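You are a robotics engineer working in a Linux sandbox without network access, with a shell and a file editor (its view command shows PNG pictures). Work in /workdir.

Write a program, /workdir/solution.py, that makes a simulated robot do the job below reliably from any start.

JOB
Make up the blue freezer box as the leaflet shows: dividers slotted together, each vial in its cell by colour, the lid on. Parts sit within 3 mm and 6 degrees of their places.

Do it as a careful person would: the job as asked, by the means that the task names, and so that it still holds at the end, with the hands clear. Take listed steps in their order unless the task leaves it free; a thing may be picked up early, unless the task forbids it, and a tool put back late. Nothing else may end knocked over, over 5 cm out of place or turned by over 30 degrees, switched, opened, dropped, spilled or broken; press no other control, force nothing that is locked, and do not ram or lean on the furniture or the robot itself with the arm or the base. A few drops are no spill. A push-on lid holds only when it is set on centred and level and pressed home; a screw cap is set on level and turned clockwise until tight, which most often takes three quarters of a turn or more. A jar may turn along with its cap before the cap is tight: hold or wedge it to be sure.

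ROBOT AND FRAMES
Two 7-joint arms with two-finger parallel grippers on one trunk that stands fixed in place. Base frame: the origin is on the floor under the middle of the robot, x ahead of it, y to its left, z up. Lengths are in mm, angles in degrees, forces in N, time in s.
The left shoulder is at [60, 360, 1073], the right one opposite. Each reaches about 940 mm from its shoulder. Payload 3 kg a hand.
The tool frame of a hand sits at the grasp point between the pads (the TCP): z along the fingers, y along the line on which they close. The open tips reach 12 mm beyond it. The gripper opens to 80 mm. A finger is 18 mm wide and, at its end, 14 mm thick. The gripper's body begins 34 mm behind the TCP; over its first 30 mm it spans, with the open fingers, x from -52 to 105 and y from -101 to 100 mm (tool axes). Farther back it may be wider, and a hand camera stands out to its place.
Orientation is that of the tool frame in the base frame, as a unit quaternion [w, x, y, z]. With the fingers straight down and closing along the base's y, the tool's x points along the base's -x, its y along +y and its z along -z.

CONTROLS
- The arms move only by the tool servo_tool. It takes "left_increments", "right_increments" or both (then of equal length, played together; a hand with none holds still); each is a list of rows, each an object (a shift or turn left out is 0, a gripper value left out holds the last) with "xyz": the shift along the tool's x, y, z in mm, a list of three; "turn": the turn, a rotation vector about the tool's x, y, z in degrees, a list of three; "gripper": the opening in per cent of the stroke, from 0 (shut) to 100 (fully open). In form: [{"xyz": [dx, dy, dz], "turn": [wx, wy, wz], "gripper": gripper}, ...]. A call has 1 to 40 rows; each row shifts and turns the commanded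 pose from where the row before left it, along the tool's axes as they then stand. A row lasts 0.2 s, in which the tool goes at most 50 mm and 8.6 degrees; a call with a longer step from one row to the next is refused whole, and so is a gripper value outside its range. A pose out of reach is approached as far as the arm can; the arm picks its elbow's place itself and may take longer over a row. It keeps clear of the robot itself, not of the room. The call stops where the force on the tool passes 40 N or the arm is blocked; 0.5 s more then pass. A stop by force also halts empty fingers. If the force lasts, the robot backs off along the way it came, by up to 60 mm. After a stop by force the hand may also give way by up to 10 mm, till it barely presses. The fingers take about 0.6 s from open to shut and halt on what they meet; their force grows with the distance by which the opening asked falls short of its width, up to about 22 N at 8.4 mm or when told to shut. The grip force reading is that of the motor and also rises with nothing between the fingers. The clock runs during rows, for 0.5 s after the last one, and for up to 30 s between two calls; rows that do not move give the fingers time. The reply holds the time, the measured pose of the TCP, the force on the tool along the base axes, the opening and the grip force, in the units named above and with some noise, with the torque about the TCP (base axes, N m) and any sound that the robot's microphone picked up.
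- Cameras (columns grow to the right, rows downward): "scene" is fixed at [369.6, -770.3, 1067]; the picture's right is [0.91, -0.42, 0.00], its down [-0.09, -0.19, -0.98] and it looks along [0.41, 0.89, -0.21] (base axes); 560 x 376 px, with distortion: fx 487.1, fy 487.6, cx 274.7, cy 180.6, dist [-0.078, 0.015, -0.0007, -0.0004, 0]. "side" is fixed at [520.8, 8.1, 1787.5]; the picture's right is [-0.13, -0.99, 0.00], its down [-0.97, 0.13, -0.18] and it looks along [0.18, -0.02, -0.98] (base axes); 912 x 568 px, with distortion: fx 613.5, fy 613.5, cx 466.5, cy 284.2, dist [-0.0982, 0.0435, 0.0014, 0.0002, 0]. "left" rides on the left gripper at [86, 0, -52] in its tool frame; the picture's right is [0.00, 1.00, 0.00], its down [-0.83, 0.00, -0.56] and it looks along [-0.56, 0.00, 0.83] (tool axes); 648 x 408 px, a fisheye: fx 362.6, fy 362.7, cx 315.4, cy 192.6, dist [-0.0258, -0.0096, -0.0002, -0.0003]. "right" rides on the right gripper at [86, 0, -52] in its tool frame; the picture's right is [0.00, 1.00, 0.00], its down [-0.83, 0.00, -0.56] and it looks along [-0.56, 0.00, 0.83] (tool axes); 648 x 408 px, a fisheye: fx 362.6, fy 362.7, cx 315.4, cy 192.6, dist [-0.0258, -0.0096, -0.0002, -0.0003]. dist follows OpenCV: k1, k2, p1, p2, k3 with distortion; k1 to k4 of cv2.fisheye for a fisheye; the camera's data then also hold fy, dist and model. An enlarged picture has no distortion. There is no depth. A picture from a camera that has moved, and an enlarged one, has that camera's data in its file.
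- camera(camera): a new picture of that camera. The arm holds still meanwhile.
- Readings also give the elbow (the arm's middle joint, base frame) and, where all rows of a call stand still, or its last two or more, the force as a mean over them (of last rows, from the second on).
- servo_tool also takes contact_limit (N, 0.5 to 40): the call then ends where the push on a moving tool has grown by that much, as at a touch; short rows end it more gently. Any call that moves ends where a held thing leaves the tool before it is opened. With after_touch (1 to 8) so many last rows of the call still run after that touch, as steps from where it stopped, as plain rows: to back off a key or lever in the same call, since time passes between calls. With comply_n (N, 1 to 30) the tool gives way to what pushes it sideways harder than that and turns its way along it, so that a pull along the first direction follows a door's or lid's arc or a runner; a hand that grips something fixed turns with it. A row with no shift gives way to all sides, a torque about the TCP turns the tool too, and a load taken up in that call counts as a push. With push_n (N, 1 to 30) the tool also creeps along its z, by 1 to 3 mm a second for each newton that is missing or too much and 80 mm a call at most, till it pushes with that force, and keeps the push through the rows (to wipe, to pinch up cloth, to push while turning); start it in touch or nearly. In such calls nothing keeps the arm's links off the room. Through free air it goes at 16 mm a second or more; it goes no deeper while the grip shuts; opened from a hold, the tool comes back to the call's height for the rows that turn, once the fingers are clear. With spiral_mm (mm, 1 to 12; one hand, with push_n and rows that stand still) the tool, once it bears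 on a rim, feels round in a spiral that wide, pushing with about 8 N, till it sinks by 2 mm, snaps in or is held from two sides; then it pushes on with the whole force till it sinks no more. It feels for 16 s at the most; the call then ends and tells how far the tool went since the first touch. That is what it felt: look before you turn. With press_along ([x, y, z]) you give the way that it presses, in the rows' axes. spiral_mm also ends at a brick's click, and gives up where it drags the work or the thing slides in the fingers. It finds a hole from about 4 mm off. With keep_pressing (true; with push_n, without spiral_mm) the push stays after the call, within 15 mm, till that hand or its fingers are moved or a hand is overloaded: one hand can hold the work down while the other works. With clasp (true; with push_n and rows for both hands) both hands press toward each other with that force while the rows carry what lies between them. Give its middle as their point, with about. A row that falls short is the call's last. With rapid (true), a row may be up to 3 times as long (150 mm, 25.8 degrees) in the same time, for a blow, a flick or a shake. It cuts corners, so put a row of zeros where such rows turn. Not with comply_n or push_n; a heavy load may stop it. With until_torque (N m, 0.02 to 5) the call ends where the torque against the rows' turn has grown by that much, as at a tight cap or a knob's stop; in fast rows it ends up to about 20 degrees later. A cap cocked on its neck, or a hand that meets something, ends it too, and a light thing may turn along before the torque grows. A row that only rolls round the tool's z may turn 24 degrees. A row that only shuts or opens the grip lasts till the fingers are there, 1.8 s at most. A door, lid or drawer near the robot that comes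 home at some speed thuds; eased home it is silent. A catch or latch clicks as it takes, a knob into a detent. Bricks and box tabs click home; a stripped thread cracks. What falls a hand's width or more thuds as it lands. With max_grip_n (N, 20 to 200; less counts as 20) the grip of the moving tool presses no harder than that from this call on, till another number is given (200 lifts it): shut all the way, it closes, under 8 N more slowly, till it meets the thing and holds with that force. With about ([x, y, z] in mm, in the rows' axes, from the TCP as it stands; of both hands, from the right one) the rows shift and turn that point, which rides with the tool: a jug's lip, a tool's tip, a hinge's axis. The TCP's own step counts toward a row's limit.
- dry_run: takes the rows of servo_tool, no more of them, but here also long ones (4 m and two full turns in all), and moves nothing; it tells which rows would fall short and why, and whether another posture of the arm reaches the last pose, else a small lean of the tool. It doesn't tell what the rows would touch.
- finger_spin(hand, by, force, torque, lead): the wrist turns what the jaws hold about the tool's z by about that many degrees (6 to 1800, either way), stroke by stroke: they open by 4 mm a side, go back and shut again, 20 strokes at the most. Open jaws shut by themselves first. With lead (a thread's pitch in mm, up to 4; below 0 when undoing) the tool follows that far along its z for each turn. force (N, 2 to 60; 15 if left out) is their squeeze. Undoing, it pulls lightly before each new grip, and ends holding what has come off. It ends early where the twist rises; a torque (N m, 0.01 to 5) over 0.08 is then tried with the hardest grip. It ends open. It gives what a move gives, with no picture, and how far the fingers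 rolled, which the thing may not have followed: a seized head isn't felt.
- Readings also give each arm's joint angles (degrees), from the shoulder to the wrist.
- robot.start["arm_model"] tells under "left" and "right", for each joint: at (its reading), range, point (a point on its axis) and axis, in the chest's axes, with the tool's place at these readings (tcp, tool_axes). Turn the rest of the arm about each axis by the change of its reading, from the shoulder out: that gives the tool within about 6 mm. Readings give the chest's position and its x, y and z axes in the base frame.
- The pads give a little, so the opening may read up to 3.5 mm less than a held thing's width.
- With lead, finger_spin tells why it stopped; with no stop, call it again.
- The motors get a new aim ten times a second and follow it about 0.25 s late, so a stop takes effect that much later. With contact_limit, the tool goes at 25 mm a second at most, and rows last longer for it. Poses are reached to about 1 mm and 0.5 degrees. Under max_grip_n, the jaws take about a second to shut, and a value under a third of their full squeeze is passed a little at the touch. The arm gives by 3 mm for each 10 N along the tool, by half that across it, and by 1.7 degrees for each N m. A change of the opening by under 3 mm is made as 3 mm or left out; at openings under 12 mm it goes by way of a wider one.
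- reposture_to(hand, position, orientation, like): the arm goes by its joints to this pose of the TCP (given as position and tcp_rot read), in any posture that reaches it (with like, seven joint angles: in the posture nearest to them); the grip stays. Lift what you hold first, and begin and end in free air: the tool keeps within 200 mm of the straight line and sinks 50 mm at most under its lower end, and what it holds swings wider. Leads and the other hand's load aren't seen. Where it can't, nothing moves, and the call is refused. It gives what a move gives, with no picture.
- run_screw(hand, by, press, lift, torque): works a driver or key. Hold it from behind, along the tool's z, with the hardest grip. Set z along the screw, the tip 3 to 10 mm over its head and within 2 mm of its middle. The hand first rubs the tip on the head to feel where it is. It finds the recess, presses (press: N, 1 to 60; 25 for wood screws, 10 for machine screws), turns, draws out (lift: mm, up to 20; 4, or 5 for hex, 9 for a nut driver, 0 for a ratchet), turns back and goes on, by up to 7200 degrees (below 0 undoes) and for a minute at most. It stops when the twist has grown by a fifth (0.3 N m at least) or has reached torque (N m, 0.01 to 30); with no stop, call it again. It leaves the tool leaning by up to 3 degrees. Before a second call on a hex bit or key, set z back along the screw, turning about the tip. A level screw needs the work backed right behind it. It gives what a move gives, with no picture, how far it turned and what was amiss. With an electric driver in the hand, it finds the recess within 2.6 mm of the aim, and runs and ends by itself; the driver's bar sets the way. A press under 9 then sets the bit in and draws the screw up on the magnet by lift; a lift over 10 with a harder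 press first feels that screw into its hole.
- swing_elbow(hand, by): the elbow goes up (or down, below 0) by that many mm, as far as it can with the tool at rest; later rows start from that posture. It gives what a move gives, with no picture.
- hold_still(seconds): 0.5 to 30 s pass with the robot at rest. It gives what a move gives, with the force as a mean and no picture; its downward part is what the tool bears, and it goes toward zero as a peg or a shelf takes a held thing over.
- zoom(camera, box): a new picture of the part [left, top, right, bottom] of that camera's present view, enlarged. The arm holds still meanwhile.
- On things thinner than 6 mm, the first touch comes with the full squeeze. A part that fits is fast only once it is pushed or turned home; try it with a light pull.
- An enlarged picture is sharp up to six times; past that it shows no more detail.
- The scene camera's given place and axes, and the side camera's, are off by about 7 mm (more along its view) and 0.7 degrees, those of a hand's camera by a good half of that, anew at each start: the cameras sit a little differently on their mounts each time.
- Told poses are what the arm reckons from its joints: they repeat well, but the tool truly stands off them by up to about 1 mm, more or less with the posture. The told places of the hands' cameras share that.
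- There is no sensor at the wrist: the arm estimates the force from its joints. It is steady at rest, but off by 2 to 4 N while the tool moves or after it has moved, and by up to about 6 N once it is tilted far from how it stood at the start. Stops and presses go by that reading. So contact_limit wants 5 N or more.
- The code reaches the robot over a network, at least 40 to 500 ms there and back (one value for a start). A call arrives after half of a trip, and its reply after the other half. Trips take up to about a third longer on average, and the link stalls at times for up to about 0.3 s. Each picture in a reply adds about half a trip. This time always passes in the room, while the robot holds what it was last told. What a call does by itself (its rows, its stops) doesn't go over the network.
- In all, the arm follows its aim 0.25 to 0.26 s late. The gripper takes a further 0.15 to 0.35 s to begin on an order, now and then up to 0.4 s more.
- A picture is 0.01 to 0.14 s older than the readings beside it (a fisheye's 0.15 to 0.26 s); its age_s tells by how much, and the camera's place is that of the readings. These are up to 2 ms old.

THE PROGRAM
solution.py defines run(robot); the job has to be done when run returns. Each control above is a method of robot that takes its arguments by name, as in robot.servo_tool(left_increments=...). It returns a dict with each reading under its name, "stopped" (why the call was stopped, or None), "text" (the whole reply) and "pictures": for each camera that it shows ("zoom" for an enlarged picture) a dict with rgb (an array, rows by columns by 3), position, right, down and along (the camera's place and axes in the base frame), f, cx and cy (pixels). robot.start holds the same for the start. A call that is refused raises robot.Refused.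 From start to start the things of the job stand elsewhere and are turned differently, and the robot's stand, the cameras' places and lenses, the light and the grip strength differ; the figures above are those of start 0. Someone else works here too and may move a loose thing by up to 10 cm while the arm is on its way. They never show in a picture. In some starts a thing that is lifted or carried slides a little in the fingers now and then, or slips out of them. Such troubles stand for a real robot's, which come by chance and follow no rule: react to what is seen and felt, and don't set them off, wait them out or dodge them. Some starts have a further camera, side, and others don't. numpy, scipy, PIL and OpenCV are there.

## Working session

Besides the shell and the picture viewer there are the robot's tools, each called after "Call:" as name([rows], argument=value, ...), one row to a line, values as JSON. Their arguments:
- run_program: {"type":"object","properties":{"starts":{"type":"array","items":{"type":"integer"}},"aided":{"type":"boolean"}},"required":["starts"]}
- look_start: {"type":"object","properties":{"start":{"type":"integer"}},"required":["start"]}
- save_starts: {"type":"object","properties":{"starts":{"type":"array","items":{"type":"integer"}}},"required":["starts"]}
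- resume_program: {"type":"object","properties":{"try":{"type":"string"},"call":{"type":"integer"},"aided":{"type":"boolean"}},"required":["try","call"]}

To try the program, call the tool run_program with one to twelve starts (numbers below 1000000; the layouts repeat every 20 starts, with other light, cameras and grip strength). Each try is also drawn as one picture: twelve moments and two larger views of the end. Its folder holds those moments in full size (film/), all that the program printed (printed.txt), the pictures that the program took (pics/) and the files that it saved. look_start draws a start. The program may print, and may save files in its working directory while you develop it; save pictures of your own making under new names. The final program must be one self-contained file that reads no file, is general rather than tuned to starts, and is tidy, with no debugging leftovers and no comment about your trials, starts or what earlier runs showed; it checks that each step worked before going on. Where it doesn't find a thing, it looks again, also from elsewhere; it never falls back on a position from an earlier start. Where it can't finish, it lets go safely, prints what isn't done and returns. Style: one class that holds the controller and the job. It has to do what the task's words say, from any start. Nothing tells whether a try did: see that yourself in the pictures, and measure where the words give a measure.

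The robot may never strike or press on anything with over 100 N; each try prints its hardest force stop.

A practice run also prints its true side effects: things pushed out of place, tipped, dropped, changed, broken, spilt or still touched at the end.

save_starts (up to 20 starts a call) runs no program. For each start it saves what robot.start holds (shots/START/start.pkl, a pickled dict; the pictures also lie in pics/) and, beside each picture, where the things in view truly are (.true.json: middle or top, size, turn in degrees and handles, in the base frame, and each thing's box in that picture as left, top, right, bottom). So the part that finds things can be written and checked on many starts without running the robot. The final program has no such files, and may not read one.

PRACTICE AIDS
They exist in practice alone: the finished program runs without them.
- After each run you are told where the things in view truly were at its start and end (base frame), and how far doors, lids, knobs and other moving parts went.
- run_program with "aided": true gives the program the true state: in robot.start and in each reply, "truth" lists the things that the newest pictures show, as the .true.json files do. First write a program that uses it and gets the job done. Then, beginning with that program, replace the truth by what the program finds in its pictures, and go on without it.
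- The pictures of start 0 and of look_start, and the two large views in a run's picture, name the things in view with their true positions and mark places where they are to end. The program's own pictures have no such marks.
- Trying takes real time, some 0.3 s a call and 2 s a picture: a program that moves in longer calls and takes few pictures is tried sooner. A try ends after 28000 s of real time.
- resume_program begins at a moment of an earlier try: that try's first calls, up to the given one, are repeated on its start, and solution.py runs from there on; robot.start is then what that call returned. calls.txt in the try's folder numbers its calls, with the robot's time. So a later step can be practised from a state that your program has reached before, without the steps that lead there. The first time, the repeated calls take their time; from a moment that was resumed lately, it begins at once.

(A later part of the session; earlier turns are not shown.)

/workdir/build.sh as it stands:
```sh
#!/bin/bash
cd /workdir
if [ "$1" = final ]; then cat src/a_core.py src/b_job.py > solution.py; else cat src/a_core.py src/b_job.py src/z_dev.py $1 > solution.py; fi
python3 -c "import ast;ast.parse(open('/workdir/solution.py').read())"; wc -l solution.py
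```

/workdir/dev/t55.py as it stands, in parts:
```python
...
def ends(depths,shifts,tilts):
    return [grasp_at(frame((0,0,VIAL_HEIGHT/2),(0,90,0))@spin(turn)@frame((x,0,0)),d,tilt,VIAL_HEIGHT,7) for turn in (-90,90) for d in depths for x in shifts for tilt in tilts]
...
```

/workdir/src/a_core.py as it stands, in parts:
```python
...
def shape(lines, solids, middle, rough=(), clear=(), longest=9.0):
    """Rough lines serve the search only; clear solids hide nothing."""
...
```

```bash
cd /workdir && ./build.sh final && grep -c "^class " solution.py && grep -n -i "truth\|open(\|pickle\|import " solution.py | head -20 && python3 -m pyflakes solution.py 2>&1 | head; python3 - <<'E'
import re,ast
s=open('/workdir/solution.py').read()
t=ast.parse(s)
names=[n.name for n in ast.walk(t) if isinstance(n,ast.FunctionDef)]
names+=[x.id for n in t.body if isinstance(n,ast.Assign) for x in n.targets if isinstance(x,ast.Name)]
print([n for n in set(names) if len(re.findall(r'\b'+n+r'\b',s))<2])
E
cp solution.py dev/final_candidate_A.py
```

```text
2061 solution.py
1
8:import collections
9:import functools
10:import itertools
11:import math
12:from types import SimpleNamespace
14:import cv2
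15:import numpy as np
16:from numpy.linalg import inv, norm
17:from scipy.optimize import least_squares
18:from scipy.spatial.transform import Rotation
python3.13: No module named pyflakes
['__init__']
```

Call:
run_program(starts=[400,401,402,403,404,405,406,407,408,409,410,411])

```text
start 400: the program ran to its end; ended at 751 s after 539 calls; force stops 0; side effects: none; picture: runs/038_start400/film.png
truly, at the start (base frame, mm): long divider middle [762.0, 241.0, 770.0], turned -94.0 degrees; long divider middle [800.0, 238.0, 770.0], turned -94.0 degrees; short divider middle [683.0, 291.0, 770.0], turned -94.0 degrees; short divider middle [678.0, 201.0, 770.0], turned -94.0 degrees; short divider middle [723.0, 289.0, 770.0], turned -94.0 degrees; short divider middle [717.0, 199.0, 770.0], turned -94.0 degrees; red vial middle [687.0, -164.0, 781.0], turned -88.0 degrees; yellow vial middle [689.0, -204.0, 781.0], turned -88.0 degrees; purple vial middle [690.0, -244.0, 781.0], turned -88.0 degrees; green vial middle [648.0, -262.0, 771.0], turned 117.0 degrees; purple vial middle [726.0, -182.0, 781.0], turned -88.0 degrees; red vial middle [727.0, -222.0, 781.0], turned -88.0 degrees; yellow vial middle [729.0, -262.0, 781.0], turned -88.0 degrees; box lid middle [807.0, -220.0, 783.0], turned -88.0 degrees; divider board middle [730.0, 243.0, 751.0], turned -94.0 degrees
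truly, at the end (base frame, mm): long divider middle [780.0, 0.0, 782.0], turned -90.0 degrees; long divider middle [757.0, 1.0, 782.0], turned -90.0 degrees; short divider middle [769.0, -33.0, 782.0], turned 0.0 degrees; short divider middle [769.0, -11.0, 782.0], turned 0.0 degrees; short divider middle [769.0, 34.0, 782.0], turned 0.0 degrees; short divider middle [769.0, 11.0, 782.0], turned 0.0 degrees; red vial middle [791.0, 23.0, 793.0], turned -78.0 degrees; yellow vial middle [769.0, 46.0, 793.0], turned -76.0 degrees; purple vial middle [746.0, 22.0, 793.0], turned -95.0 degrees; green vial middle [769.0, 1.0, 793.0], turned 110.0 degrees; purple vial middle [791.0, -22.0, 793.0], turned -99.0 degrees; red vial middle [746.0, -21.0, 793.0], turned -100.0 degrees; yellow vial middle [769.0, -45.0, 793.0], turned -14.0 degrees; box lid middle [769.0, 1.0, 811.0], turned -90.0 degrees
The freezer box is made up.

start 401: the program ran to its end; ended at 923 s after 532 calls; force stops 0; side effects: none; picture: runs/038_start401/film.png
truly, at the start (base frame, mm): long divider middle [616.0, 288.0, 770.0], turned -85.0 degrees; long divider middle [654.0, 291.0, 770.0], turned -85.0 degrees; short divider middle [530.0, 325.0, 770.0], turned -85.0 degrees; short divider middle [538.0, 236.0, 770.0], turned -85.0 degrees; short divider middle [570.0, 329.0, 770.0], turned -85.0 degrees; short divider middle [578.0, 239.0, 770.0], turned -85.0 degrees; red vial middle [546.0, -88.0, 781.0], turned -95.0 degrees; yellow vial middle [543.0, -128.0, 781.0], turned -95.0 degrees; purple vial middle [539.0, -167.0, 781.0], turned -95.0 degrees; green vial middle [535.0, -207.0, 781.0], turned -95.0 degrees; purple vial middle [582.0, -111.0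, 781.0], turned -95.0 degrees; red vial middle [579.0, -151.0, 781.0], turned -95.0 degrees; yellow vial middle [494.0, -188.0, 771.0], turned 150.0 degrees; box lid middle [658.0, -158.0, 783.0], turned -95.0 degrees; vial board middle [607.0, -154.0, 755.0], turned -95.0 degrees; freezer box middle [618.0, 50.0, 775.0], turned -90.0 degrees
truly, at the end (base frame, mm): long divider middle [629.0, 50.0, 782.0], turned -90.0 degrees; long divider middle [607.0, 51.0, 782.0], turned -90.0 degrees; short divider middle [618.0, 17.0, 782.0], turned 0.0 degrees; short divider middle [618.0, 39.0, 782.0], turned 180.0 degrees; short divider middle [618.0, 84.0, 782.0], turned 0.0 degrees; short divider middle [618.0, 62.0, 782.0], turned 0.0 degrees; red vial middle [640.0, 73.0, 793.0], turned -81.0 degrees; yellow vial middle [618.0, 96.0, 793.0], turned -73.0 degrees; purple vial middle [596.0, 73.0, 793.0], turned -34.0 degrees; green vial middle [618.0, 50.0, 793.0], turned -52.0 degrees; purple vial middle [640.0, 28.0, 793.0], turned -105.0 degrees; red vial middle [596.0, 28.0, 793.0], turned -117.0 degrees; yellow vial middle [618.0, 6.0, 793.0], turned 158.0 degrees; box lid middle [619.0, 51.0, 811.0], turned -90.0 degrees; divider board middle [584.0, 285.0, 751.0], turned -85.0 degrees; vial board middle [607.0, -154.0, 755.0], turned -95.0 degrees
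The freezer box is made up.

start 402: the program ran to its end; ended at 779 s after 533 calls; force stops 0; side effects: none; picture: runs/038_start402/film.png
truly, at the start (base frame, mm): long divider middle [701.0, 332.0, 770.0], turned -66.0 degrees; long divider middle [736.0, 348.0, 770.0], turned -66.0 degrees; short divider middle [608.0, 340.0, 770.0], turned -66.0 degrees; short divider middle [644.0, 258.0, 770.0], turned -66.0 degrees; short divider middle [645.0, 356.0, 770.0], turned -66.0 degrees; short divider middle [681.0, 274.0, 770.0], turned -66.0 degrees; red vial middle [632.0, -70.0, 781.0], turned -90.0 degrees; yellow vial middle [632.0, -110.0, 781.0], turned -90.0 degrees; purple vial middle [632.0, -150.0, 781.0], turned -90.0 degrees; green vial middle [597.0, -259.0, 748.0], turned -3.0 degrees; purple vial middle [670.0, -90.0, 781.0], turned -90.0 degrees; red vial middle [670.0, -130.0, 781.0], turned -90.0 degrees; yellow vial middle [670.0, -170.0, 781.0], turned -90.0 degrees; box lid middle [763.0, -147.0, 783.0], turned -21.0 degrees; vial board middle [698.0, -130.0, 755.0], turned -90.0 degrees; divider board middle [672.0, 319.0, 751.0], turned -66.0 degrees
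truly, at the end (base frame, mm): long divider middle [730.0, 101.0, 782.0], turned -90.0 degrees; long divider middle [708.0, 101.0, 782.0], turned -90.0 degrees; short divider middle [719.0, 67.0, 782.0], turned 0.0 degrees; short divider middle [719.0, 89.0, 782.0], turned 0.0 degrees; short divider middle [718.0, 134.0, 782.0], turned 0.0 degrees; short divider middle [719.0, 112.0, 782.0], turned 0.0 degrees; red vial middle [741.0, 123.0, 793.0], turned -62.0 degrees; yellow vial middle [719.0, 146.0, 793.0], turned -99.0 degrees; purple vial middle [741.0, 78.0, 793.0], turned -85.0 degrees; green vial middle [717.0, 101.0, 793.0], turned 13.0 degrees; purple vial middle [697.0, 123.0, 793.0], turned -143.0 degrees; red vial middle [696.0, 78.0, 793.0], turned -15.0 degrees; yellow vial middle [719.0, 56.0, 793.0], turned -113.0 degrees; box lid middle [719.0, 100.0, 811.0], turned 90.0 degrees; divider board middle [672.0, 319.0, 751.0], turned -66.0 degrees
The freezer box is made up.

start 403: the program ran to its end; ended at 1129 s after 623 calls; force stops 0; side effects: none; picture: runs/038_start403/film.png
truly, at the start (base frame, mm): long divider middle [815.0, 204.0, 770.0], turned -74.0 degrees; long divider middle [852.0, 214.0, 770.0], turned -74.0 degrees; short divider middle [724.0, 225.0, 770.0], turned -74.0 degrees; short divider middle [748.0, 138.0, 770.0], turned -74.0 degrees; short divider middle [762.0, 236.0, 770.0], turned -74.0 degrees; short divider middle [787.0, 149.0, 770.0], turned -74.0 degrees; red vial middle [732.0, -220.0, 781.0], turned -90.0 degrees; yellow vial middle [732.0, -260.0, 781.0], turned -90.0 degrees; purple vial middle [732.0, -300.0, 781.0], turned -90.0 degrees; green vial middle [689.0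, -350.0, 771.0], turned 121.0 degrees; purple vial middle [730.0, -180.0, 771.0], turned -129.0 degrees; red vial middle [770.0, -280.0, 781.0], turned -90.0 degrees; yellow vial middle [752.0, -374.0, 771.0], turned 96.0 degrees; box lid middle [850.0, -280.0, 783.0], turned -90.0 degrees; divider board middle [784.0, 195.0, 751.0], turned -74.0 degrees; vial board middle [798.0, -280.0, 755.0], turned -90.0 degrees
truly, at the end (base frame, mm): long divider middle [830.0, -50.0, 782.0], turned -90.0 degrees; long divider middle [807.0, -50.0, 782.0], turned -90.0 degrees; short divider middle [818.0, -61.0, 782.0], turned 0.0 degrees; short divider middle [818.0, -39.0, 782.0], turned 0.0 degrees; short divider middle [818.0, -83.0, 782.0], turned 0.0 degrees; short divider middle [818.0, -16.0, 782.0], turned 0.0 degrees; red vial middle [796.0, -72.0, 793.0], turned -108.0 degrees; yellow vial middle [820.0, -95.0, 793.0], turned -113.0 degrees; purple vial middle [841.0, -73.0, 793.0], turned -117.0 degrees; green vial middle [818.0, -50.0, 793.0], turned 115.0 degrees; purple vial middle [795.0, -27.0, 793.0], turned 180.0 degrees; red vial middle [840.0, -28.0, 793.0], turned -73.0 degrees; yellow vial middle [818.0, -5.0, 793.0], turned 80.0 degrees; box lid middle [818.0, -51.0, 811.0], turned -90.0 degrees
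Trying again: the fingers did not get hold of the short divider.
The freezer box is made up.

start 404: the program ran to its end; ended at 821 s after 527 calls; force stops 0; side effects: none; picture: runs/038_start404/film.png
truly, at the start (base frame, mm): long divider middle [680.0, 352.0, 770.0], turned -76.0 degrees; long divider middle [717.0, 362.0, 770.0], turned -76.0 degrees; short divider middle [590.0, 376.0, 770.0], turned -76.0 degrees; short divider middle [612.0, 289.0, 770.0], turned -76.0 degrees; short divider middle [629.0, 386.0, 770.0], turned -76.0 degrees; short divider middle [651.0, 298.0, 770.0], turned -76.0 degrees; red vial middle [607.0, -28.0, 771.0], turned 126.0 degrees; yellow vial middle [582.0, -110.0, 781.0], turned -90.0 degrees; purple vial middle [582.0, -150.0, 781.0], turned -90.0 degrees; green vial middle [517.0, -186.0, 748.0], turned 89.0 degrees; purple vial middle [620.0, -90.0, 781.0], turned -90.0 degrees; red vial middle [620.0, -130.0, 781.0], turned -90.0 degrees; yellow vial middle [620.0, -170.0, 781.0], turned -90.0 degrees; box lid middle [685.0, -114.0, 783.0], turned -90.0 degrees; vial board middle [648.0, -130.0, 755.0], turned -90.0 degrees; divider board middle [649.0, 345.0, 751.0], turned -76.0 degrees
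truly, at the end (base frame, mm): long divider middle [680.0, 100.0, 782.0], turned -90.0 degrees; long divider middle [658.0, 100.0, 782.0], turned -90.0 degrees; short divider middle [669.0, 67.0, 782.0], turned 0.0 degrees; short divider middle [669.0, 112.0, 782.0], turned 0.0 degrees; short divider middle [668.0, 134.0, 782.0], turned 0.0 degrees; short divider middle [668.0, 89.0, 782.0], turned 0.0 degrees; red vial middle [691.0, 122.0, 793.0], turned 141.0 degrees; yellow vial middle [669.0, 145.0, 793.0], turned -94.0 degrees; purple vial middle [691.0, 78.0, 793.0], turned -95.0 degrees; green vial middle [669.0, 100.0, 793.0], turned -34.0 degrees; purple vial middle [646.0, 122.0, 793.0], turned -33.0 degrees; red vial middle [646.0, 79.0, 793.0], turned -115.0 degrees; yellow vial middle [668.0, 56.0, 793.0], turned -103.0 degrees; box lid middle [668.0, 101.0, 811.0], turned -90.0 degrees; divider board middle [649.0, 345.0, 751.0], turned -76.0 degrees
The freezer box is made up.

start 405: the program ran to its end; ended at 818 s after 552 calls; force stops 0; side effects: none; picture: runs/038_start405/film.png
truly, at the start (base frame, mm): long divider middle [681.0, 345.0, 770.0], turned -82.0 degrees; long divider middle [718.0, 350.0, 770.0], turned -82.0 degrees; short divider middle [593.0, 378.0, 770.0], turned -82.0 degrees; short divider middle [605.0, 289.0, 770.0], turned -82.0 degrees; short divider middle [633.0, 383.0, 770.0], turned -82.0 degrees; short divider middle [645.0, 294.0, 770.0], turned -82.0 degrees; red vial middle [596.0, -8.0, 748.0], turned 3.0 degrees; yellow vial middle [581.0, -108.0, 781.0], turned -87.0 degrees; purple vial middle [584.0, -148.0, 781.0], turned -87.0 degrees; green vial middle [586.0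, -187.0, 781.0], turned -87.0 degrees; purple vial middle [618.0, -85.0, 781.0], turned -87.0 degrees; red vial middle [620.0, -125.0, 781.0], turned -87.0 degrees; yellow vial middle [538.0, -216.0, 771.0], turned 107.0 degrees; box lid middle [700.0, -121.0, 783.0], turned -87.0 degrees; vial board middle [648.0, -124.0, 755.0], turned -87.0 degrees; divider board middle [649.0, 340.0, 751.0], turned -82.0 degrees
truly, at the end (base frame, mm): long divider middle [680.0, 101.0, 782.0], turned -90.0 degrees; long divider middle [657.0, 101.0, 782.0], turned -90.0 degrees; short divider middle [669.0, 67.0, 782.0], turned 0.0 degrees; short divider middle [669.0, 90.0, 782.0], turned 0.0 degrees; short divider middle [669.0, 134.0, 782.0], turned 0.0 degrees; short divider middle [668.0, 112.0, 782.0], turned 0.0 degrees; red vial middle [646.0, 79.0, 793.0], turned -56.0 degrees; yellow vial middle [669.0, 56.0, 793.0], turned -80.0 degrees; purple vial middle [690.0, 79.0, 793.0], turned -66.0 degrees; green vial middle [669.0, 101.0, 793.0], turned -13.0 degrees; purple vial middle [646.0, 123.0, 793.0], turned -20.0 degrees; red vial middle [690.0, 123.0, 793.0], turned -72.0 degrees; yellow vial middle [668.0, 146.0, 793.0], turned 119.0 degrees; box lid middle [669.0, 102.0, 811.0], turned -90.0 degrees; divider board middle [649.0, 340.0, 751.0], turned -82.0 degrees
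The freezer box is made up.

start 406: the program ran to its end; ended at 824 s after 551 calls; force stops 0; side effects: none; picture: runs/038_start406/film.png
truly, at the start (base frame, mm): long divider middle [661.0, 241.0, 770.0], turned -82.0 degrees; long divider middle [699.0, 246.0, 770.0], turned -82.0 degrees; short divider middle [574.0, 273.0, 770.0], turned -82.0 degrees; short divider middle [587.0, 184.0, 770.0], turned -82.0 degrees; short divider middle [613.0, 279.0, 770.0], turned -82.0 degrees; short divider middle [626.0, 190.0, 770.0], turned -82.0 degrees; red vial middle [643.0, -119.0, 753.0], turned 31.0 degrees; yellow vial middle [598.0, -208.0, 781.0], turned -93.0 degrees; purple vial middle [596.0, -248.0, 781.0], turned -93.0 degrees; green vial middle [594.0, -288.0, 781.0], turned -93.0 degrees; purple vial middle [637.0, -190.0, 781.0], turned -93.0 degrees; red vial middle [635.0, -230.0, 781.0], turned -93.0 degrees; yellow vial middle [524.0, -251.0, 748.0], turned 90.0 degrees; box lid middle [715.0, -235.0, 783.0], turned -93.0 degrees; divider board middle [630.0, 236.0, 751.0], turned -82.0 degrees; freezer box middle [668.0, 0.0, 775.0], turned -90.0 degrees
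truly, at the end (base frame, mm): long divider middle [680.0, 1.0, 782.0], turned -90.0 degrees; long divider middle [658.0, 0.0, 782.0], turned -90.0 degrees; short divider middle [669.0, -33.0, 782.0], turned 0.0 degrees; short divider middle [669.0, -11.0, 782.0], turned -180.0 degrees; short divider middle [669.0, 34.0, 782.0], turned 0.0 degrees; short divider middle [669.0, 12.0, 782.0], turned 0.0 degrees; red vial middle [647.0, -22.0, 793.0], turned -145.0 degrees; yellow vial middle [669.0, 45.0, 793.0], turned -165.0 degrees; purple vial middle [647.0, 23.0, 793.0], turned -14.0 degrees; green vial middle [668.0, 0.0, 793.0], turned -45.0 degrees; purple vial middle [691.0, -21.0, 793.0], turned -86.0 degrees; red vial middle [690.0, 23.0, 793.0], turned -24.0 degrees; yellow vial middle [668.0, -44.0, 793.0], turned -35.0 degrees; box lid middle [669.0, 1.0, 811.0], turned -90.0 degrees; divider board middle [630.0, 236.0, 751.0], turned -82.0 degrees; vial board middle [663.0, -232.0, 755.0], turned -93.0 degrees
The freezer box is made up.

start 407: the program ran to its end; ended at 960 s after 566 calls; force stops 0; side effects: none; picture: runs/038_start407/film.png
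truly, at the start (base frame, mm): long divider middle [774.0, 189.0, 770.0], turned -80.0 degrees; long divider middle [812.0, 195.0, 770.0], turned -80.0 degrees; short divider middle [686.0, 219.0, 770.0], turned -80.0 degrees; short divider middle [701.0, 131.0, 770.0], turned -80.0 degrees; short divider middle [725.0, 226.0, 770.0], turned -80.0 degrees; short divider middle [740.0, 137.0, 770.0], turned -80.0 degrees; red vial middle [690.0, -213.0, 781.0], turned -98.0 degrees; yellow vial middle [685.0, -253.0, 781.0], turned -98.0 degrees; purple vial middle [679.0, -292.0, 781.0], turned -98.0 degrees; green vial middle [674.0, -332.0, 781.0], turned -98.0 degrees; purple vial middle [725.0, -238.0, 781.0], turned -98.0 degrees; red vial middle [720.0, -278.0, 781.0], turned -98.0 degrees; yellow vial middle [714.0, -317.0, 781.0], turned -98.0 degrees; box lid middle [799.0, -288.0, 783.0], turned -98.0 degrees; vial board middle [747.0, -281.0, 755.0], turned -98.0 degrees; divider board middle [743.0, 183.0, 751.0], turned -80.0 degrees
truly, at the end (base frame, mm): long divider middle [780.0, -50.0, 782.0], turned -90.0 degrees; long divider middle [757.0, -50.0, 782.0], turned -90.0 degrees; short divider middle [769.0, -16.0, 782.0], turned -180.0 degrees; short divider middle [769.0, -61.0, 782.0], turned 0.0 degrees; short divider middle [769.0, -83.0, 782.0], turned 0.0 degrees; short divider middle [769.0, -38.0, 782.0], turned 0.0 degrees; red vial middle [791.0, -28.0, 793.0], turned -109.0 degrees; yellow vial middle [768.0, -5.0, 793.0], turned -157.0 degrees; purple vial middle [747.0, -28.0, 793.0], turned -11.0 degrees; green vial middle [769.0, -50.0, 793.0], turned -133.0 degrees; purple vial middle [791.0, -73.0, 793.0], turned -118.0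 degrees; red vial middle [747.0, -71.0, 793.0], turned -109.0 degrees; yellow vial middle [769.0, -94.0, 793.0], turned -23.0 degrees; box lid middle [769.0, -50.0, 811.0], turned -90.0 degrees
Trying again: the short divider slipped from the fingers.
The freezer box is made up.

start 408: the program ran to its end; ended at 740 s after 538 calls; force stops 0; side effects: none; picture: runs/038_start408/film.png
truly, at the start (base frame, mm): long divider middle [750.0, 200.0, 770.0], turned -72.0 degrees; long divider middle [786.0, 212.0, 770.0], turned -72.0 degrees; short divider middle [658.0, 218.0, 770.0], turned -72.0 degrees; short divider middle [685.0, 132.0, 770.0], turned -72.0 degrees; short divider middle [696.0, 230.0, 770.0], turned -72.0 degrees; short divider middle [723.0, 145.0, 770.0], turned -72.0 degrees; red vial middle [682.0, -220.0, 781.0], turned -90.0 degrees; yellow vial middle [682.0, -260.0, 781.0], turned -90.0 degrees; purple vial middle [682.0, -300.0, 781.0], turned -90.0 degrees; green vial middle [682.0, -340.0, 781.0], turned -90.0 degrees; purple vial middle [681.0, -180.0, 771.0], turned -127.0 degrees; red vial middle [720.0, -280.0, 781.0], turned -90.0 degrees; yellow vial middle [720.0, -320.0, 781.0], turned -90.0 degrees; box lid middle [800.0, -280.0, 783.0], turned -90.0 degrees; divider board middle [719.0, 190.0, 751.0], turned -72.0 degrees; freezer box middle [768.0, -50.0, 775.0], turned -90.0 degrees
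truly, at the end (base frame, mm): long divider middle [780.0, -50.0, 782.0], turned -90.0 degrees; long divider middle [758.0, -50.0, 782.0], turned -90.0 degrees; short divider middle [769.0, -61.0, 782.0], turned 0.0 degrees; short divider middle [769.0, -39.0, 782.0], turned 0.0 degrees; short divider middle [769.0, -84.0, 782.0], turned 0.0 degrees; short divider middle [769.0, -17.0, 782.0], turned 0.0 degrees; red vial middle [790.0, -28.0, 793.0], turned -104.0 degrees; yellow vial middle [769.0, -5.0, 793.0], turned -158.0 degrees; purple vial middle [746.0, -27.0, 793.0], turned -91.0 degrees; green vial middle [769.0, -50.0, 793.0], turned -131.0 degrees; purple vial middle [791.0, -73.0, 793.0], turned -127.0 degrees; red vial middle [746.0, -72.0, 793.0], turned -93.0 degrees; yellow vial middle [769.0, -94.0, 793.0], turned -17.0 degrees; box lid middle [769.0, -51.0, 811.0], turned -90.0 degrees
The freezer box is made up.

start 409: the program ran to its end; ended at 739 s after 542 calls; force stops 0; side effects: none; picture: runs/038_start409/film.png
truly, at the start (base frame, mm): long divider middle [721.0, 188.0, 770.0], turned -77.0 degrees; long divider middle [758.0, 196.0, 770.0], turned -77.0 degrees; short divider middle [631.0, 212.0, 770.0], turned -77.0 degrees; short divider middle [652.0, 125.0, 770.0], turned -77.0 degrees; short divider middle [670.0, 222.0, 770.0], turned -77.0 degrees; short divider middle [691.0, 134.0, 770.0], turned -77.0 degrees; red vial middle [632.0, -220.0, 781.0], turned -90.0 degrees; yellow vial middle [632.0, -260.0, 781.0], turned -90.0 degrees; purple vial middle [632.0, -300.0, 781.0], turned -90.0 degrees; green vial middle [567.0, -323.0, 748.0], turned -14.0 degrees; purple vial middle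 [630.0, -184.0, 771.0], turned -137.0 degrees; red vial middle [670.0, -280.0, 781.0], turned -90.0 degrees; yellow vial middle [670.0, -320.0, 781.0], turned -90.0 degrees; box lid middle [750.0, -255.0, 783.0], turned -76.0 degrees; vial board middle [698.0, -280.0, 755.0], turned -90.0 degrees; freezer box middle [718.0, -50.0, 775.0], turned -90.0 degrees
truly, at the end (base frame, mm): long divider middle [730.0, -50.0, 782.0], turned -90.0 degrees; long divider middle [707.0, -49.0, 782.0], turned -90.0 degrees; short divider middle [718.0, -83.0, 782.0], turned 0.0 degrees; short divider middle [718.0, -61.0, 782.0], turned 0.0 degrees; short divider middle [718.0, -16.0, 782.0], turned 0.0 degrees; short divider middle [719.0, -38.0, 782.0], turned 0.0 degrees; red vial middle [741.0, -27.0, 793.0], turned -119.0 degrees; yellow vial middle [718.0, -94.0, 793.0], turned -12.0 degrees; purple vial middle [697.0, -28.0, 793.0], turned -2.0 degrees; green vial middle [719.0, -49.0, 793.0], turned 178.0 degrees; purple vial middle [741.0, -72.0, 793.0], turned -131.0 degrees; red vial middle [696.0, -71.0, 793.0], turned -92.0 degrees; yellow vial middle [718.0, -3.0, 793.0], turned -83.0 degrees; box lid middle [718.0, -49.0, 811.0], turned 90.0 degrees; vial board middle [698.0, -280.0, 755.0], turned -90.0 degrees
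The freezer box is made up.

start 410: the program ran to its end; ended at 1112 s after 735 calls; force stops 0; side effects: none; picture: runs/038_start410/film.png
truly, at the start (base frame, mm): long divider middle [824.0, 404.0, 770.0], turned -84.0 degrees; long divider middle [861.0, 407.0, 770.0], turned -84.0 degrees; short divider middle [738.0, 441.0, 770.0], turned -84.0 degrees; short divider middle [746.0, 351.0, 770.0], turned -84.0 degrees; short divider middle [777.0, 444.0, 770.0], turned -84.0 degrees; short divider middle [786.0, 355.0, 770.0], turned -84.0 degrees; red vial middle [739.0, -6.0, 781.0], turned -79.0 degrees; yellow vial middle [747.0, -46.0, 781.0], turned -79.0 degrees; purple vial middle [755.0, -85.0, 781.0], turned -79.0 degrees; green vial middle [763.0, -124.0, 781.0], turned -79.0 degrees; purple vial middle [780.0, -19.0, 781.0], turned -79.0 degrees; red vial middle [788.0, -58.0, 781.0], turned -79.0 degrees; yellow vial middle [794.0, -152.0, 771.0], turned 170.0 degrees; box lid middle [867.0, -42.0, 783.0], turned -79.0 degrees; divider board middle [792.0, 401.0, 751.0], turned -84.0 degrees; vial board middle [816.0, -53.0, 755.0], turned -79.0 degrees
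truly, at the end (base frame, mm): long divider middle [830.0, 151.0, 782.0], turned -90.0 degrees; long divider middle [807.0, 151.0, 782.0], turned -90.0 degrees; short divider middle [819.0, 162.0, 782.0], turned -180.0 degrees; short divider middle [818.0, 139.0, 782.0], turned 0.0 degrees; short divider middle [818.0, 117.0, 782.0], turned 179.0 degrees; short divider middle [819.0, 184.0, 782.0], turned 180.0 degrees; red vial middle [842.0, 173.0, 793.0], turned -65.0 degrees; yellow vial middle [819.0, 196.0, 793.0], turned -64.0 degrees; purple vial middle [796.0, 173.0, 793.0], turned -34.0 degrees; green vial middle [819.0, 151.0, 793.0], turned -36.0 degrees; purple vial middle [842.0, 129.0, 793.0], turned -24.0 degrees; red vial middle [796.0, 129.0, 793.0], turned -52.0 degrees; yellow vial middle [819.0, 106.0, 793.0], turned -175.0 degrees; box lid middle [819.0, 150.0, 811.0], turned -90.0 degrees
Trying again: the short divider slipped from the fingers.
Trying again: the short divider slipped from the fingers.
Trying again: the box is not where it was.
The freezer box is made up.

start 411: the program ran to its end; ended at 979 s after 546 calls; force stops 0; side effects: none; picture: runs/038_start411/film.png
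truly, at the start (base frame, mm): long divider middle [773.0, 358.0, 770.0], turned -75.0 degrees; long divider middle [810.0, 368.0, 770.0], turned -75.0 degrees; short divider middle [682.0, 380.0, 770.0], turned -75.0 degrees; short divider middle [706.0, 293.0, 770.0], turned -75.0 degrees; short divider middle [721.0, 390.0, 770.0], turned -75.0 degrees; short divider middle [744.0, 303.0, 770.0], turned -75.0 degrees; red vial middle [699.0, -9.0, 748.0], turned 174.0 degrees; yellow vial middle [686.0, -109.0, 781.0], turned -98.0 degrees; purple vial middle [680.0, -148.0, 781.0], turned -98.0 degrees; green vial middle [649.0, -198.0, 781.0], turned -163.0 degrees; purple vial middle [727.0, -94.0, 781.0], turned -98.0 degrees; red vial middle [721.0, -134.0, 781.0], turned -98.0 degrees; yellow vial middle [731.0, -253.0, 748.0], turned 172.0 degrees; box lid middle [811.0, -104.0, 783.0], turned 67.0 degrees; vial board middle [748.0, -138.0, 755.0], turned -98.0 degrees; divider board middle [742.0, 349.0, 751.0], turned -75.0 degrees
truly, at the end (base frame, mm): long divider middle [780.0, 100.0, 782.0], turned -90.0 degrees; long divider middle [757.0, 100.0, 782.0], turned -90.0 degrees; short divider middle [769.0, 67.0, 782.0], turned 0.0 degrees; short divider middle [769.0, 89.0, 782.0], turned 0.0 degrees; short divider middle [769.0, 134.0, 782.0], turned 0.0 degrees; short divider middle [769.0, 111.0, 782.0], turned 0.0 degrees; red vial middle [747.0, 78.0, 793.0], turned 124.0 degrees; yellow vial middle [768.0, 145.0, 793.0], turned -74.0 degrees; purple vial middle [791.0, 78.0, 793.0], turned -51.0 degrees; green vial middle [769.0, 100.0, 793.0], turned -120.0 degrees; purple vial middle [747.0, 123.0, 793.0], turned -62.0 degrees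; red vial middle [791.0, 122.0, 793.0], turned -29.0 degrees; yellow vial middle [769.0, 56.0, 793.0], turned -71.0 degrees; box lid middle [768.0, 101.0, 811.0], turned 90.0 degrees
The freezer box is made up.
```

View /workdir/runs/038_start410/film.png

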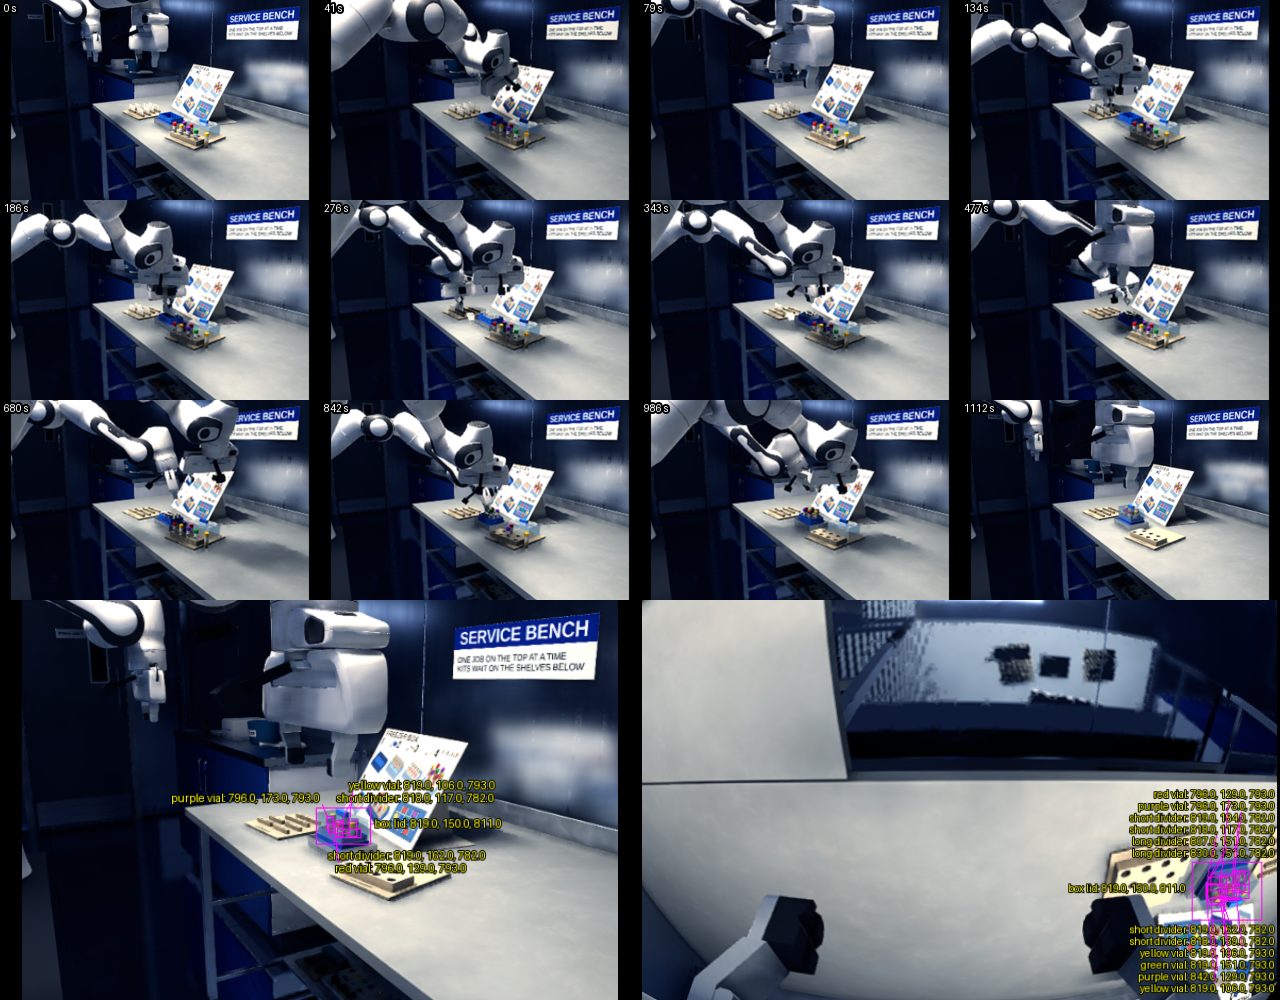

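```bash
cd /workdir && ls runs/038_start410 runs/038_start410/film && ls runs/038_start410/pics | tail -6 && cat runs/038_start410/printed.txt && head -c 600 runs/038_start410/calls.txt; df -h /workdir | tail -1
```

```text
runs/038_start410:
calls.txt
film
film.png
pics
printed.txt
solution.py

runs/038_start410/film:
00_0s.png
01_41s.png
02_79s.png
03_134s.png
04_186s.png
05_276s.png
06_343s.png
07_477s.png
08_680s.png
09_842s.png
10_986s.png
11_1112s.png
775_zoom.json
775_zoom.png
787_zoom.json
787_zoom.png
788_zoom.json
788_zoom.png
Trying again: the short divider slipped from the fingers.
Trying again: the short divider slipped from the fingers.
Trying again: the box is not where it was.
The freezer box is made up.
1 1.6 s reposture_to
2 2.7 s reposture_to
3 3.8 s hold_still
4 3.9 s camera
5 4.0 s camera
6 6.2 s reposture_to
7 8.4 s reposture_to
8 9.4 s hold_still
9 9.5 s camera
10 9.6 s camera
11 14.5 s reposture_to
12 15.6 s hold_still
13 15.7 s zoom
14 18.7 s reposture_to
15 20.8 s reposture_to
16 21.9 s hold_still
17 21.9 s zoom
18 24.5 s reposture_to
19 25.6 s hold_still
20 25.7 s zoom
21 28.1 s reposture_to
22 29.2 s hold_still
23 29.3 s zoom
24 32.3 s reposture_to
25 33.4 s hold_still
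26 33.5 s zoom
27 36.1 s reposture_to
28 37.2 s hold_still
29 37.3 s zoom
30 41.0 s reposture_to
31 42.0 s hold_st/dev/vda        252G   18G   64G  22% /
```

```bash
cd /workdir && cat > dev/ends.py <<'E'
import sys,glob,cv2,numpy as np
tiles=[]
for d in sys.argv[1:]:
    ps=sorted(glob.glob(d+'/pics/*_zoom.png'),key=lambda p:int(p.split('/')[-1].split('_')[0]))[-2:]
    for p in ps:
        im=cv2.resize(cv2.imread(p),(260,260),interpolation=cv2.INTER_AREA)
        cv2.putText(im,d.split('start')[-1],(4,18),0,0.6,(0,255,255),2)
        tiles.append(im)
while len(tiles)%6: tiles.append(np.zeros_like(tiles[0]))
cv2.imwrite('/tmp/ends.png',np.vstack([np.hstack(tiles[i:i+6]) for i in range(0,len(tiles),6)]))
E
python3 dev/ends.py runs/038_start4*
```

```text
(no output)
```

View /tmp/ends.png

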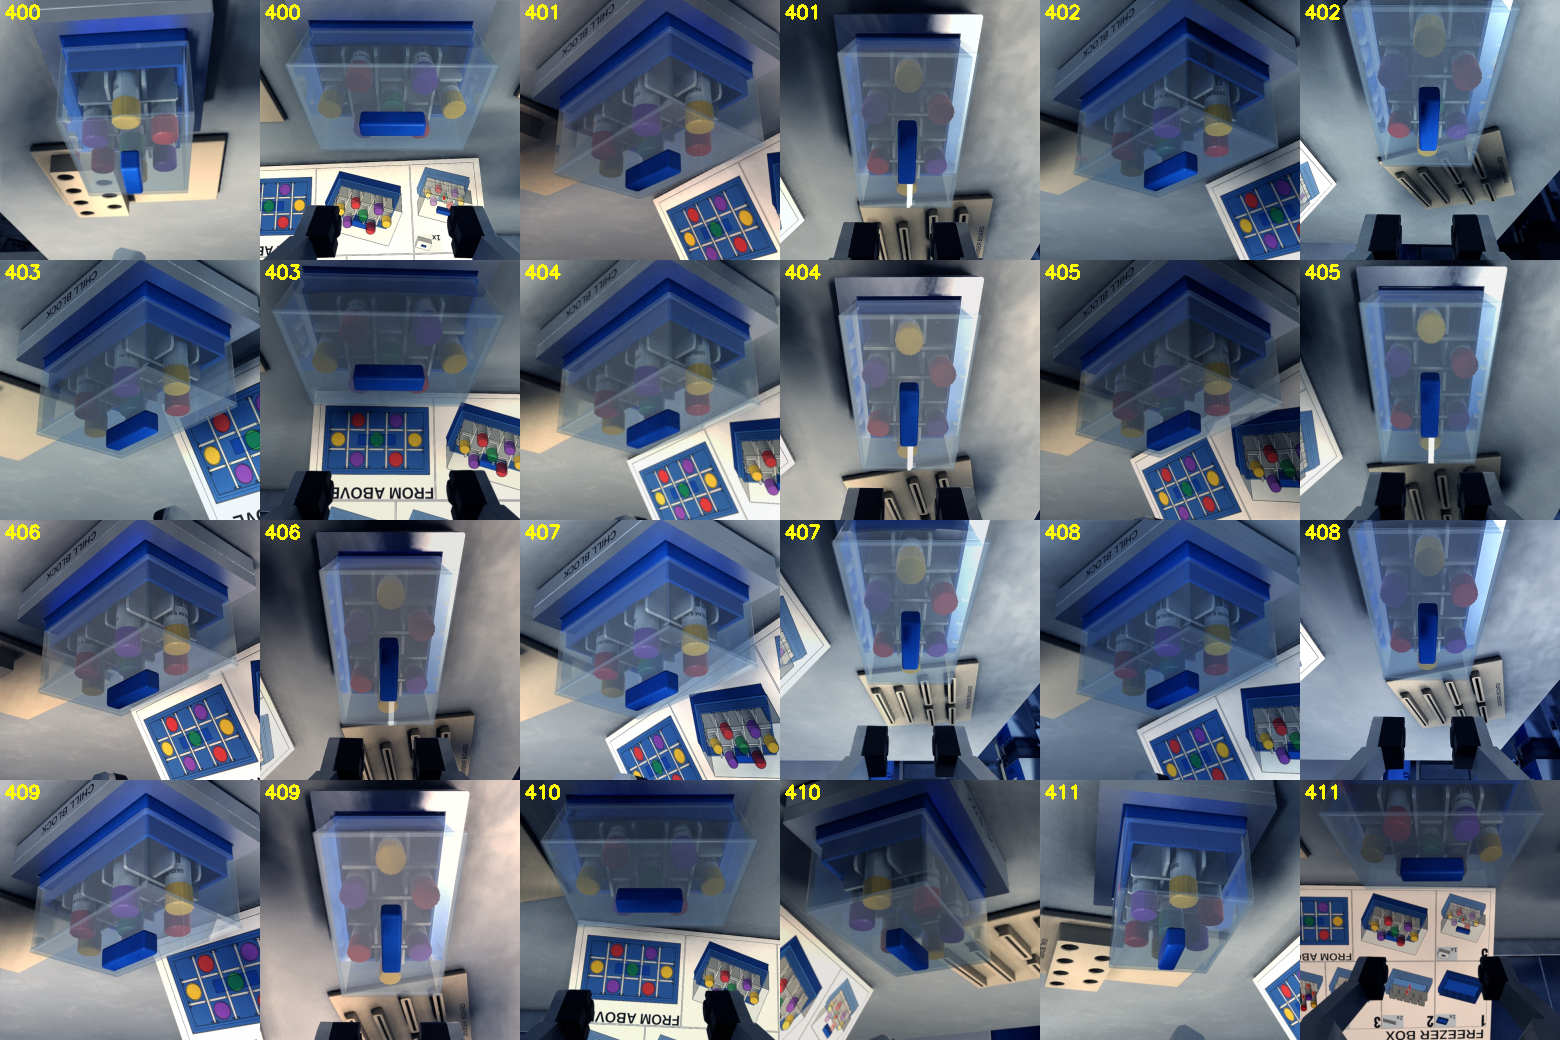

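```bash
cd /workdir && python3 - <<'E'
import glob,cv2,numpy as np
t=[]
for s in (405,407):
    ps=sorted(glob.glob(f'runs/038_start{s}/pics/*_zoom.png'),key=lambda p:int(p.split('/')[-1].split('_')[0]))
    t.append(cv2.resize(cv2.imread(ps[-1]),(600,600)))
cv2.imwrite('/tmp/a.png',np.hstack(t))
E
for s in 403 410; do echo $s; awk '{print $1":"$2$4}' runs/038_start$s/calls.txt | awk -F: '{split($2,a,/[a-z]/); d=a[1]-p; p=a[1]; if (d>12) printf "%s(%d) ", $0, d} END {print ""}'; ls runs/038_start$s/pics | grep png | sort -n | tr '\n' ' ' | sed 's/.png//g'; echo; done
```

```text
403
62:125.8reposture_to(17) 74:161.3servo_tool(19) 294:588.3reposture_to(22) 
000_left 000_right 000_scene 000_side 005_left 006_right 011_left 012_right 016_zoom 021_zoom 025_zoom 029_zoom 033_zoom 037_zoom 042_zoom 046_zoom 049_zoom 054_zoom 058_zoom 061_zoom 066_left 069_left 073_left 078_left 082_right 086_right 089_right 093_right 099_zoom 116_zoom 117_zoom 121_zoom 122_zoom 137_zoom 138_zoom 141_zoom 142_zoom 158_zoom 159_zoom 162_zoom 163_zoom 178_zoom 179_zoom 182_zoom 183_zoom 186_zoom 187_zoom 197_zoom 198_zoom 207_zoom 217_zoom 218_zoom 221_zoom 222_zoom 232_zoom 233_zoom 240_zoom 250_zoom 251_zoom 254_zoom 255_zoom 268_zoom 269_zoom 276_zoom 288_zoom 289_zoom 292_zoom 293_zoom 306_zoom 307_zoom 315_zoom 325_right 328_right 331_right 336_right 343_zoom 354_zoom 355_zoom 358_zoom 359_zoom 363_zoom 364_zoom 376_zoom 377_zoom 383_zoom 393_zoom 394_zoom 397_zoom 398_zoom 411_zoom 412_zoom 420_zoom 429_zoom 430_zoom 434_zoom 435_zoom 438_zoom 439_zoom 448_zoom 449_zoom 455_zoom 465_zoom 466_zoom 469_zoom 470_zoom 479_zoom 480_zoom 487_zoom 496_zoom 497_zoom 500_zoom 501_zoom 510_zoom 511_zoom 519_zoom 530_zoom 531_zoom 534_zoom 535_zoom 545_zoom 546_zoom 552_zoom 561_zoom 562_zoom 565_zoom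 566_zoom 576_zoom 577_zoom 583_zoom 592_zoom 593_zoom 596_zoom 597_zoom 607_zoom 608_zoom 614_zoom 623_zoom 624_zoom 627_zoom 628_zoom 637_zoom 638_zoom 645_zoom 654_zoom 655_zoom 658_zoom 659_zoom 662_zoom 663_zoom 674_zoom 675_zoom 
410
62:96.1reposture_to(15) 170:261.5servo_tool(20) 340:545.5servo_tool(27) 
000_left 000_right 000_scene 000_side 004_left 005_right 010_left 011_right 015_zoom 020_zoom 023_zoom 027_zoom 031_zoom 034_zoom 038_zoom 041_zoom 046_zoom 050_zoom 053_zoom 057_zoom 061_left 064_left 068_left 073_left 077_right 081_right 084_right 088_right 096_zoom 107_zoom 108_zoom 111_zoom 112_zoom 127_zoom 128_zoom 135_zoom 145_zoom 146_zoom 150_zoom 151_zoom 165_zoom 166_zoom 174_zoom 188_left 191_left 194_left 197_left 203_zoom 213_zoom 214_zoom 217_zoom 218_zoom 231_zoom 232_zoom 239_zoom 249_zoom 250_zoom 253_zoom 254_zoom 266_zoom 268_zoom 275_zoom 285_zoom 286_zoom 289_zoom 290_zoom 303_zoom 304_zoom 310_zoom 324_zoom 325_zoom 328_zoom 329_zoom 344_zoom 345_zoom 348_zoom 349_zoom 370_left 373_left 376_left 380_left 386_zoom 398_zoom 399_zoom 402_zoom 403_zoom 419_zoom 420_zoom 423_zoom 424_zoom 443_zoom 444_zoom 447_zoom 448_zoom 460_zoom 461_zoom 469_zoom 478_zoom 479_zoom 482_zoom 483_zoom 486_zoom 487_zoom 496_zoom 497_zoom 504_zoom 513_zoom 514_zoom 517_zoom 518_zoom 521_zoom 522_zoom 532_zoom 533_zoom 540_zoom 550_zoom 551_zoom 554_zoom 555_zoom 558_zoom 559_zoom 569_zoom 570_zoom 577_zoom 587_zoom 588_zoom 591_zoom 592_zoom 602_zoom 603_zoom 611_zoom 620_zoom 621_zoom 624_zoom 625_zoom 628_zoom 629_zoom 639_zoom 640_zoom 647_zoom 658_zoom 659_zoom 662_zoom 663_zoom 673_zoom 674_zoom 681_zoom 691_zoom 692_zoom 695_zoom 696_zoom 705_zoom 706_zoom 714_zoom 734_zoom 744_zoom 745_zoom 748_zoom 749_zoom 754_right 757_right 760_right 766_zoom 767_zoom 770_zoom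 771_zoom 774_zoom 775_zoom 787_zoom 788_zoom 
```

View /tmp/a.png

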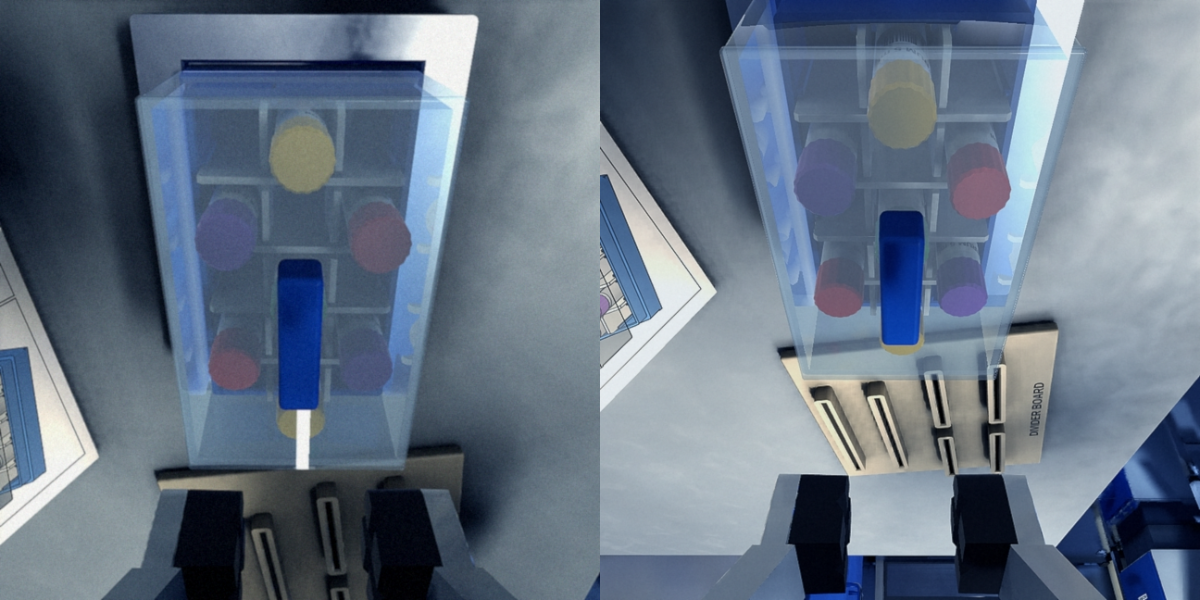

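```bash
cd /workdir && python3 - <<'E'
import glob,cv2,numpy as np
def tile(s,n):
    im=cv2.imread(f'runs/038_start{s}/pics/{n}.png'); h,w=im.shape[:2]
    k=380/max(h,w); im=cv2.resize(im,None,fx=k,fy=k,interpolation=cv2.INTER_AREA)
    out=np.zeros((380,380,3),np.uint8); out[:im.shape[0],:im.shape[1]]=im[:380,:380]
    cv2.putText(out,f'{s} {n}',(4,18),0,0.6,(0,255,255),2); return out
t=[tile(410,n) for n in '714_zoom 734_zoom 744_zoom 745_zoom 748_zoom 749_zoom 766_zoom 767_zoom'.split()]+[tile(403,n) for n in '276_zoom 315_zoom 328_right 343_zoom'.split()]
cv2.imwrite('/tmp/a.png',np.vstack([np.hstack(t[i:i+4]) for i in range(0,12,4)]))
E
sed -n '286,304p' runs/038_start403/calls.txt | tr '\n' ';'; echo; sed -n '660,712p' runs/038_start410/calls.txt | tr '\n' ';'
```

```text
286 554.1 s camera;287 556.3 s reposture_to;288 557.7 s hold_still;289 558.1 s camera;290 561.4 s reposture_to;291 563.7 s reposture_to;292 565.1 s hold_still;293 565.5 s camera;294 588.3 s reposture_to;295 590.5 s servo_tool;296 594.2 s reposture_to;297 595.9 s servo_tool;298 597.3 s hold_still;299 597.8 s zoom;300 599.5 s servo_tool;301 602.0 s servo_tool;302 603.8 s servo_tool;303 605.9 s servo_tool;304 607.4 s servo_tool;
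660 996.5 s hold_still;661 996.6 s zoom;662 997.9 s servo_tool;663 1000.3 s servo_tool;664 1002.0 s servo_tool;665 1003.6 s servo_tool;666 1007.2 s servo_tool;667 1008.6 s servo_tool;668 1011.8 s servo_tool;669 1013.2 s servo_tool;670 1014.7 s servo_tool;671 1018.5 s servo_tool;672 1019.7 s servo_tool;673 1021.3 s servo_tool;674 1022.9 s servo_tool;675 1024.2 s servo_tool;676 1028.8 s reposture_to;677 1030.2 s servo_tool;678 1032.8 s reposture_to;679 1034.2 s servo_tool;680 1035.3 s hold_still;681 1035.4 s zoom;682 1036.6 s servo_tool;683 1038.8 s servo_tool;684 1040.7 s servo_tool;685 1042.4 s servo_tool;686 1044.1 s servo_tool;687 1046.3 s servo_tool;688 1047.1 s servo_tool;689 1048.2 s hold_still;690 1048.3 s zoom;691 1048.4 s zoom;692 1051.6 s servo_tool;693 1052.7 s hold_still;694 1052.7 s zoom;695 1052.9 s zoom;696 1054.8 s servo_tool;697 1059.4 s servo_tool;698 1061.6 s reposture_to;699 1062.7 s hold_still;700 1062.8 s camera;701 1064.1 s reposture_to;702 1065.2 s hold_still;703 1065.3 s camera;704 1066.7 s reposture_to;705 1067.8 s hold_still;706 1067.8 s camera;707 1072.8 s reposture_to;708 1077.7 s servo_tool;709 1078.5 s servo_tool;710 1081.2 s reposture_to;711 1082.3 s hold_still;712 1082.4 s zoom;
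```

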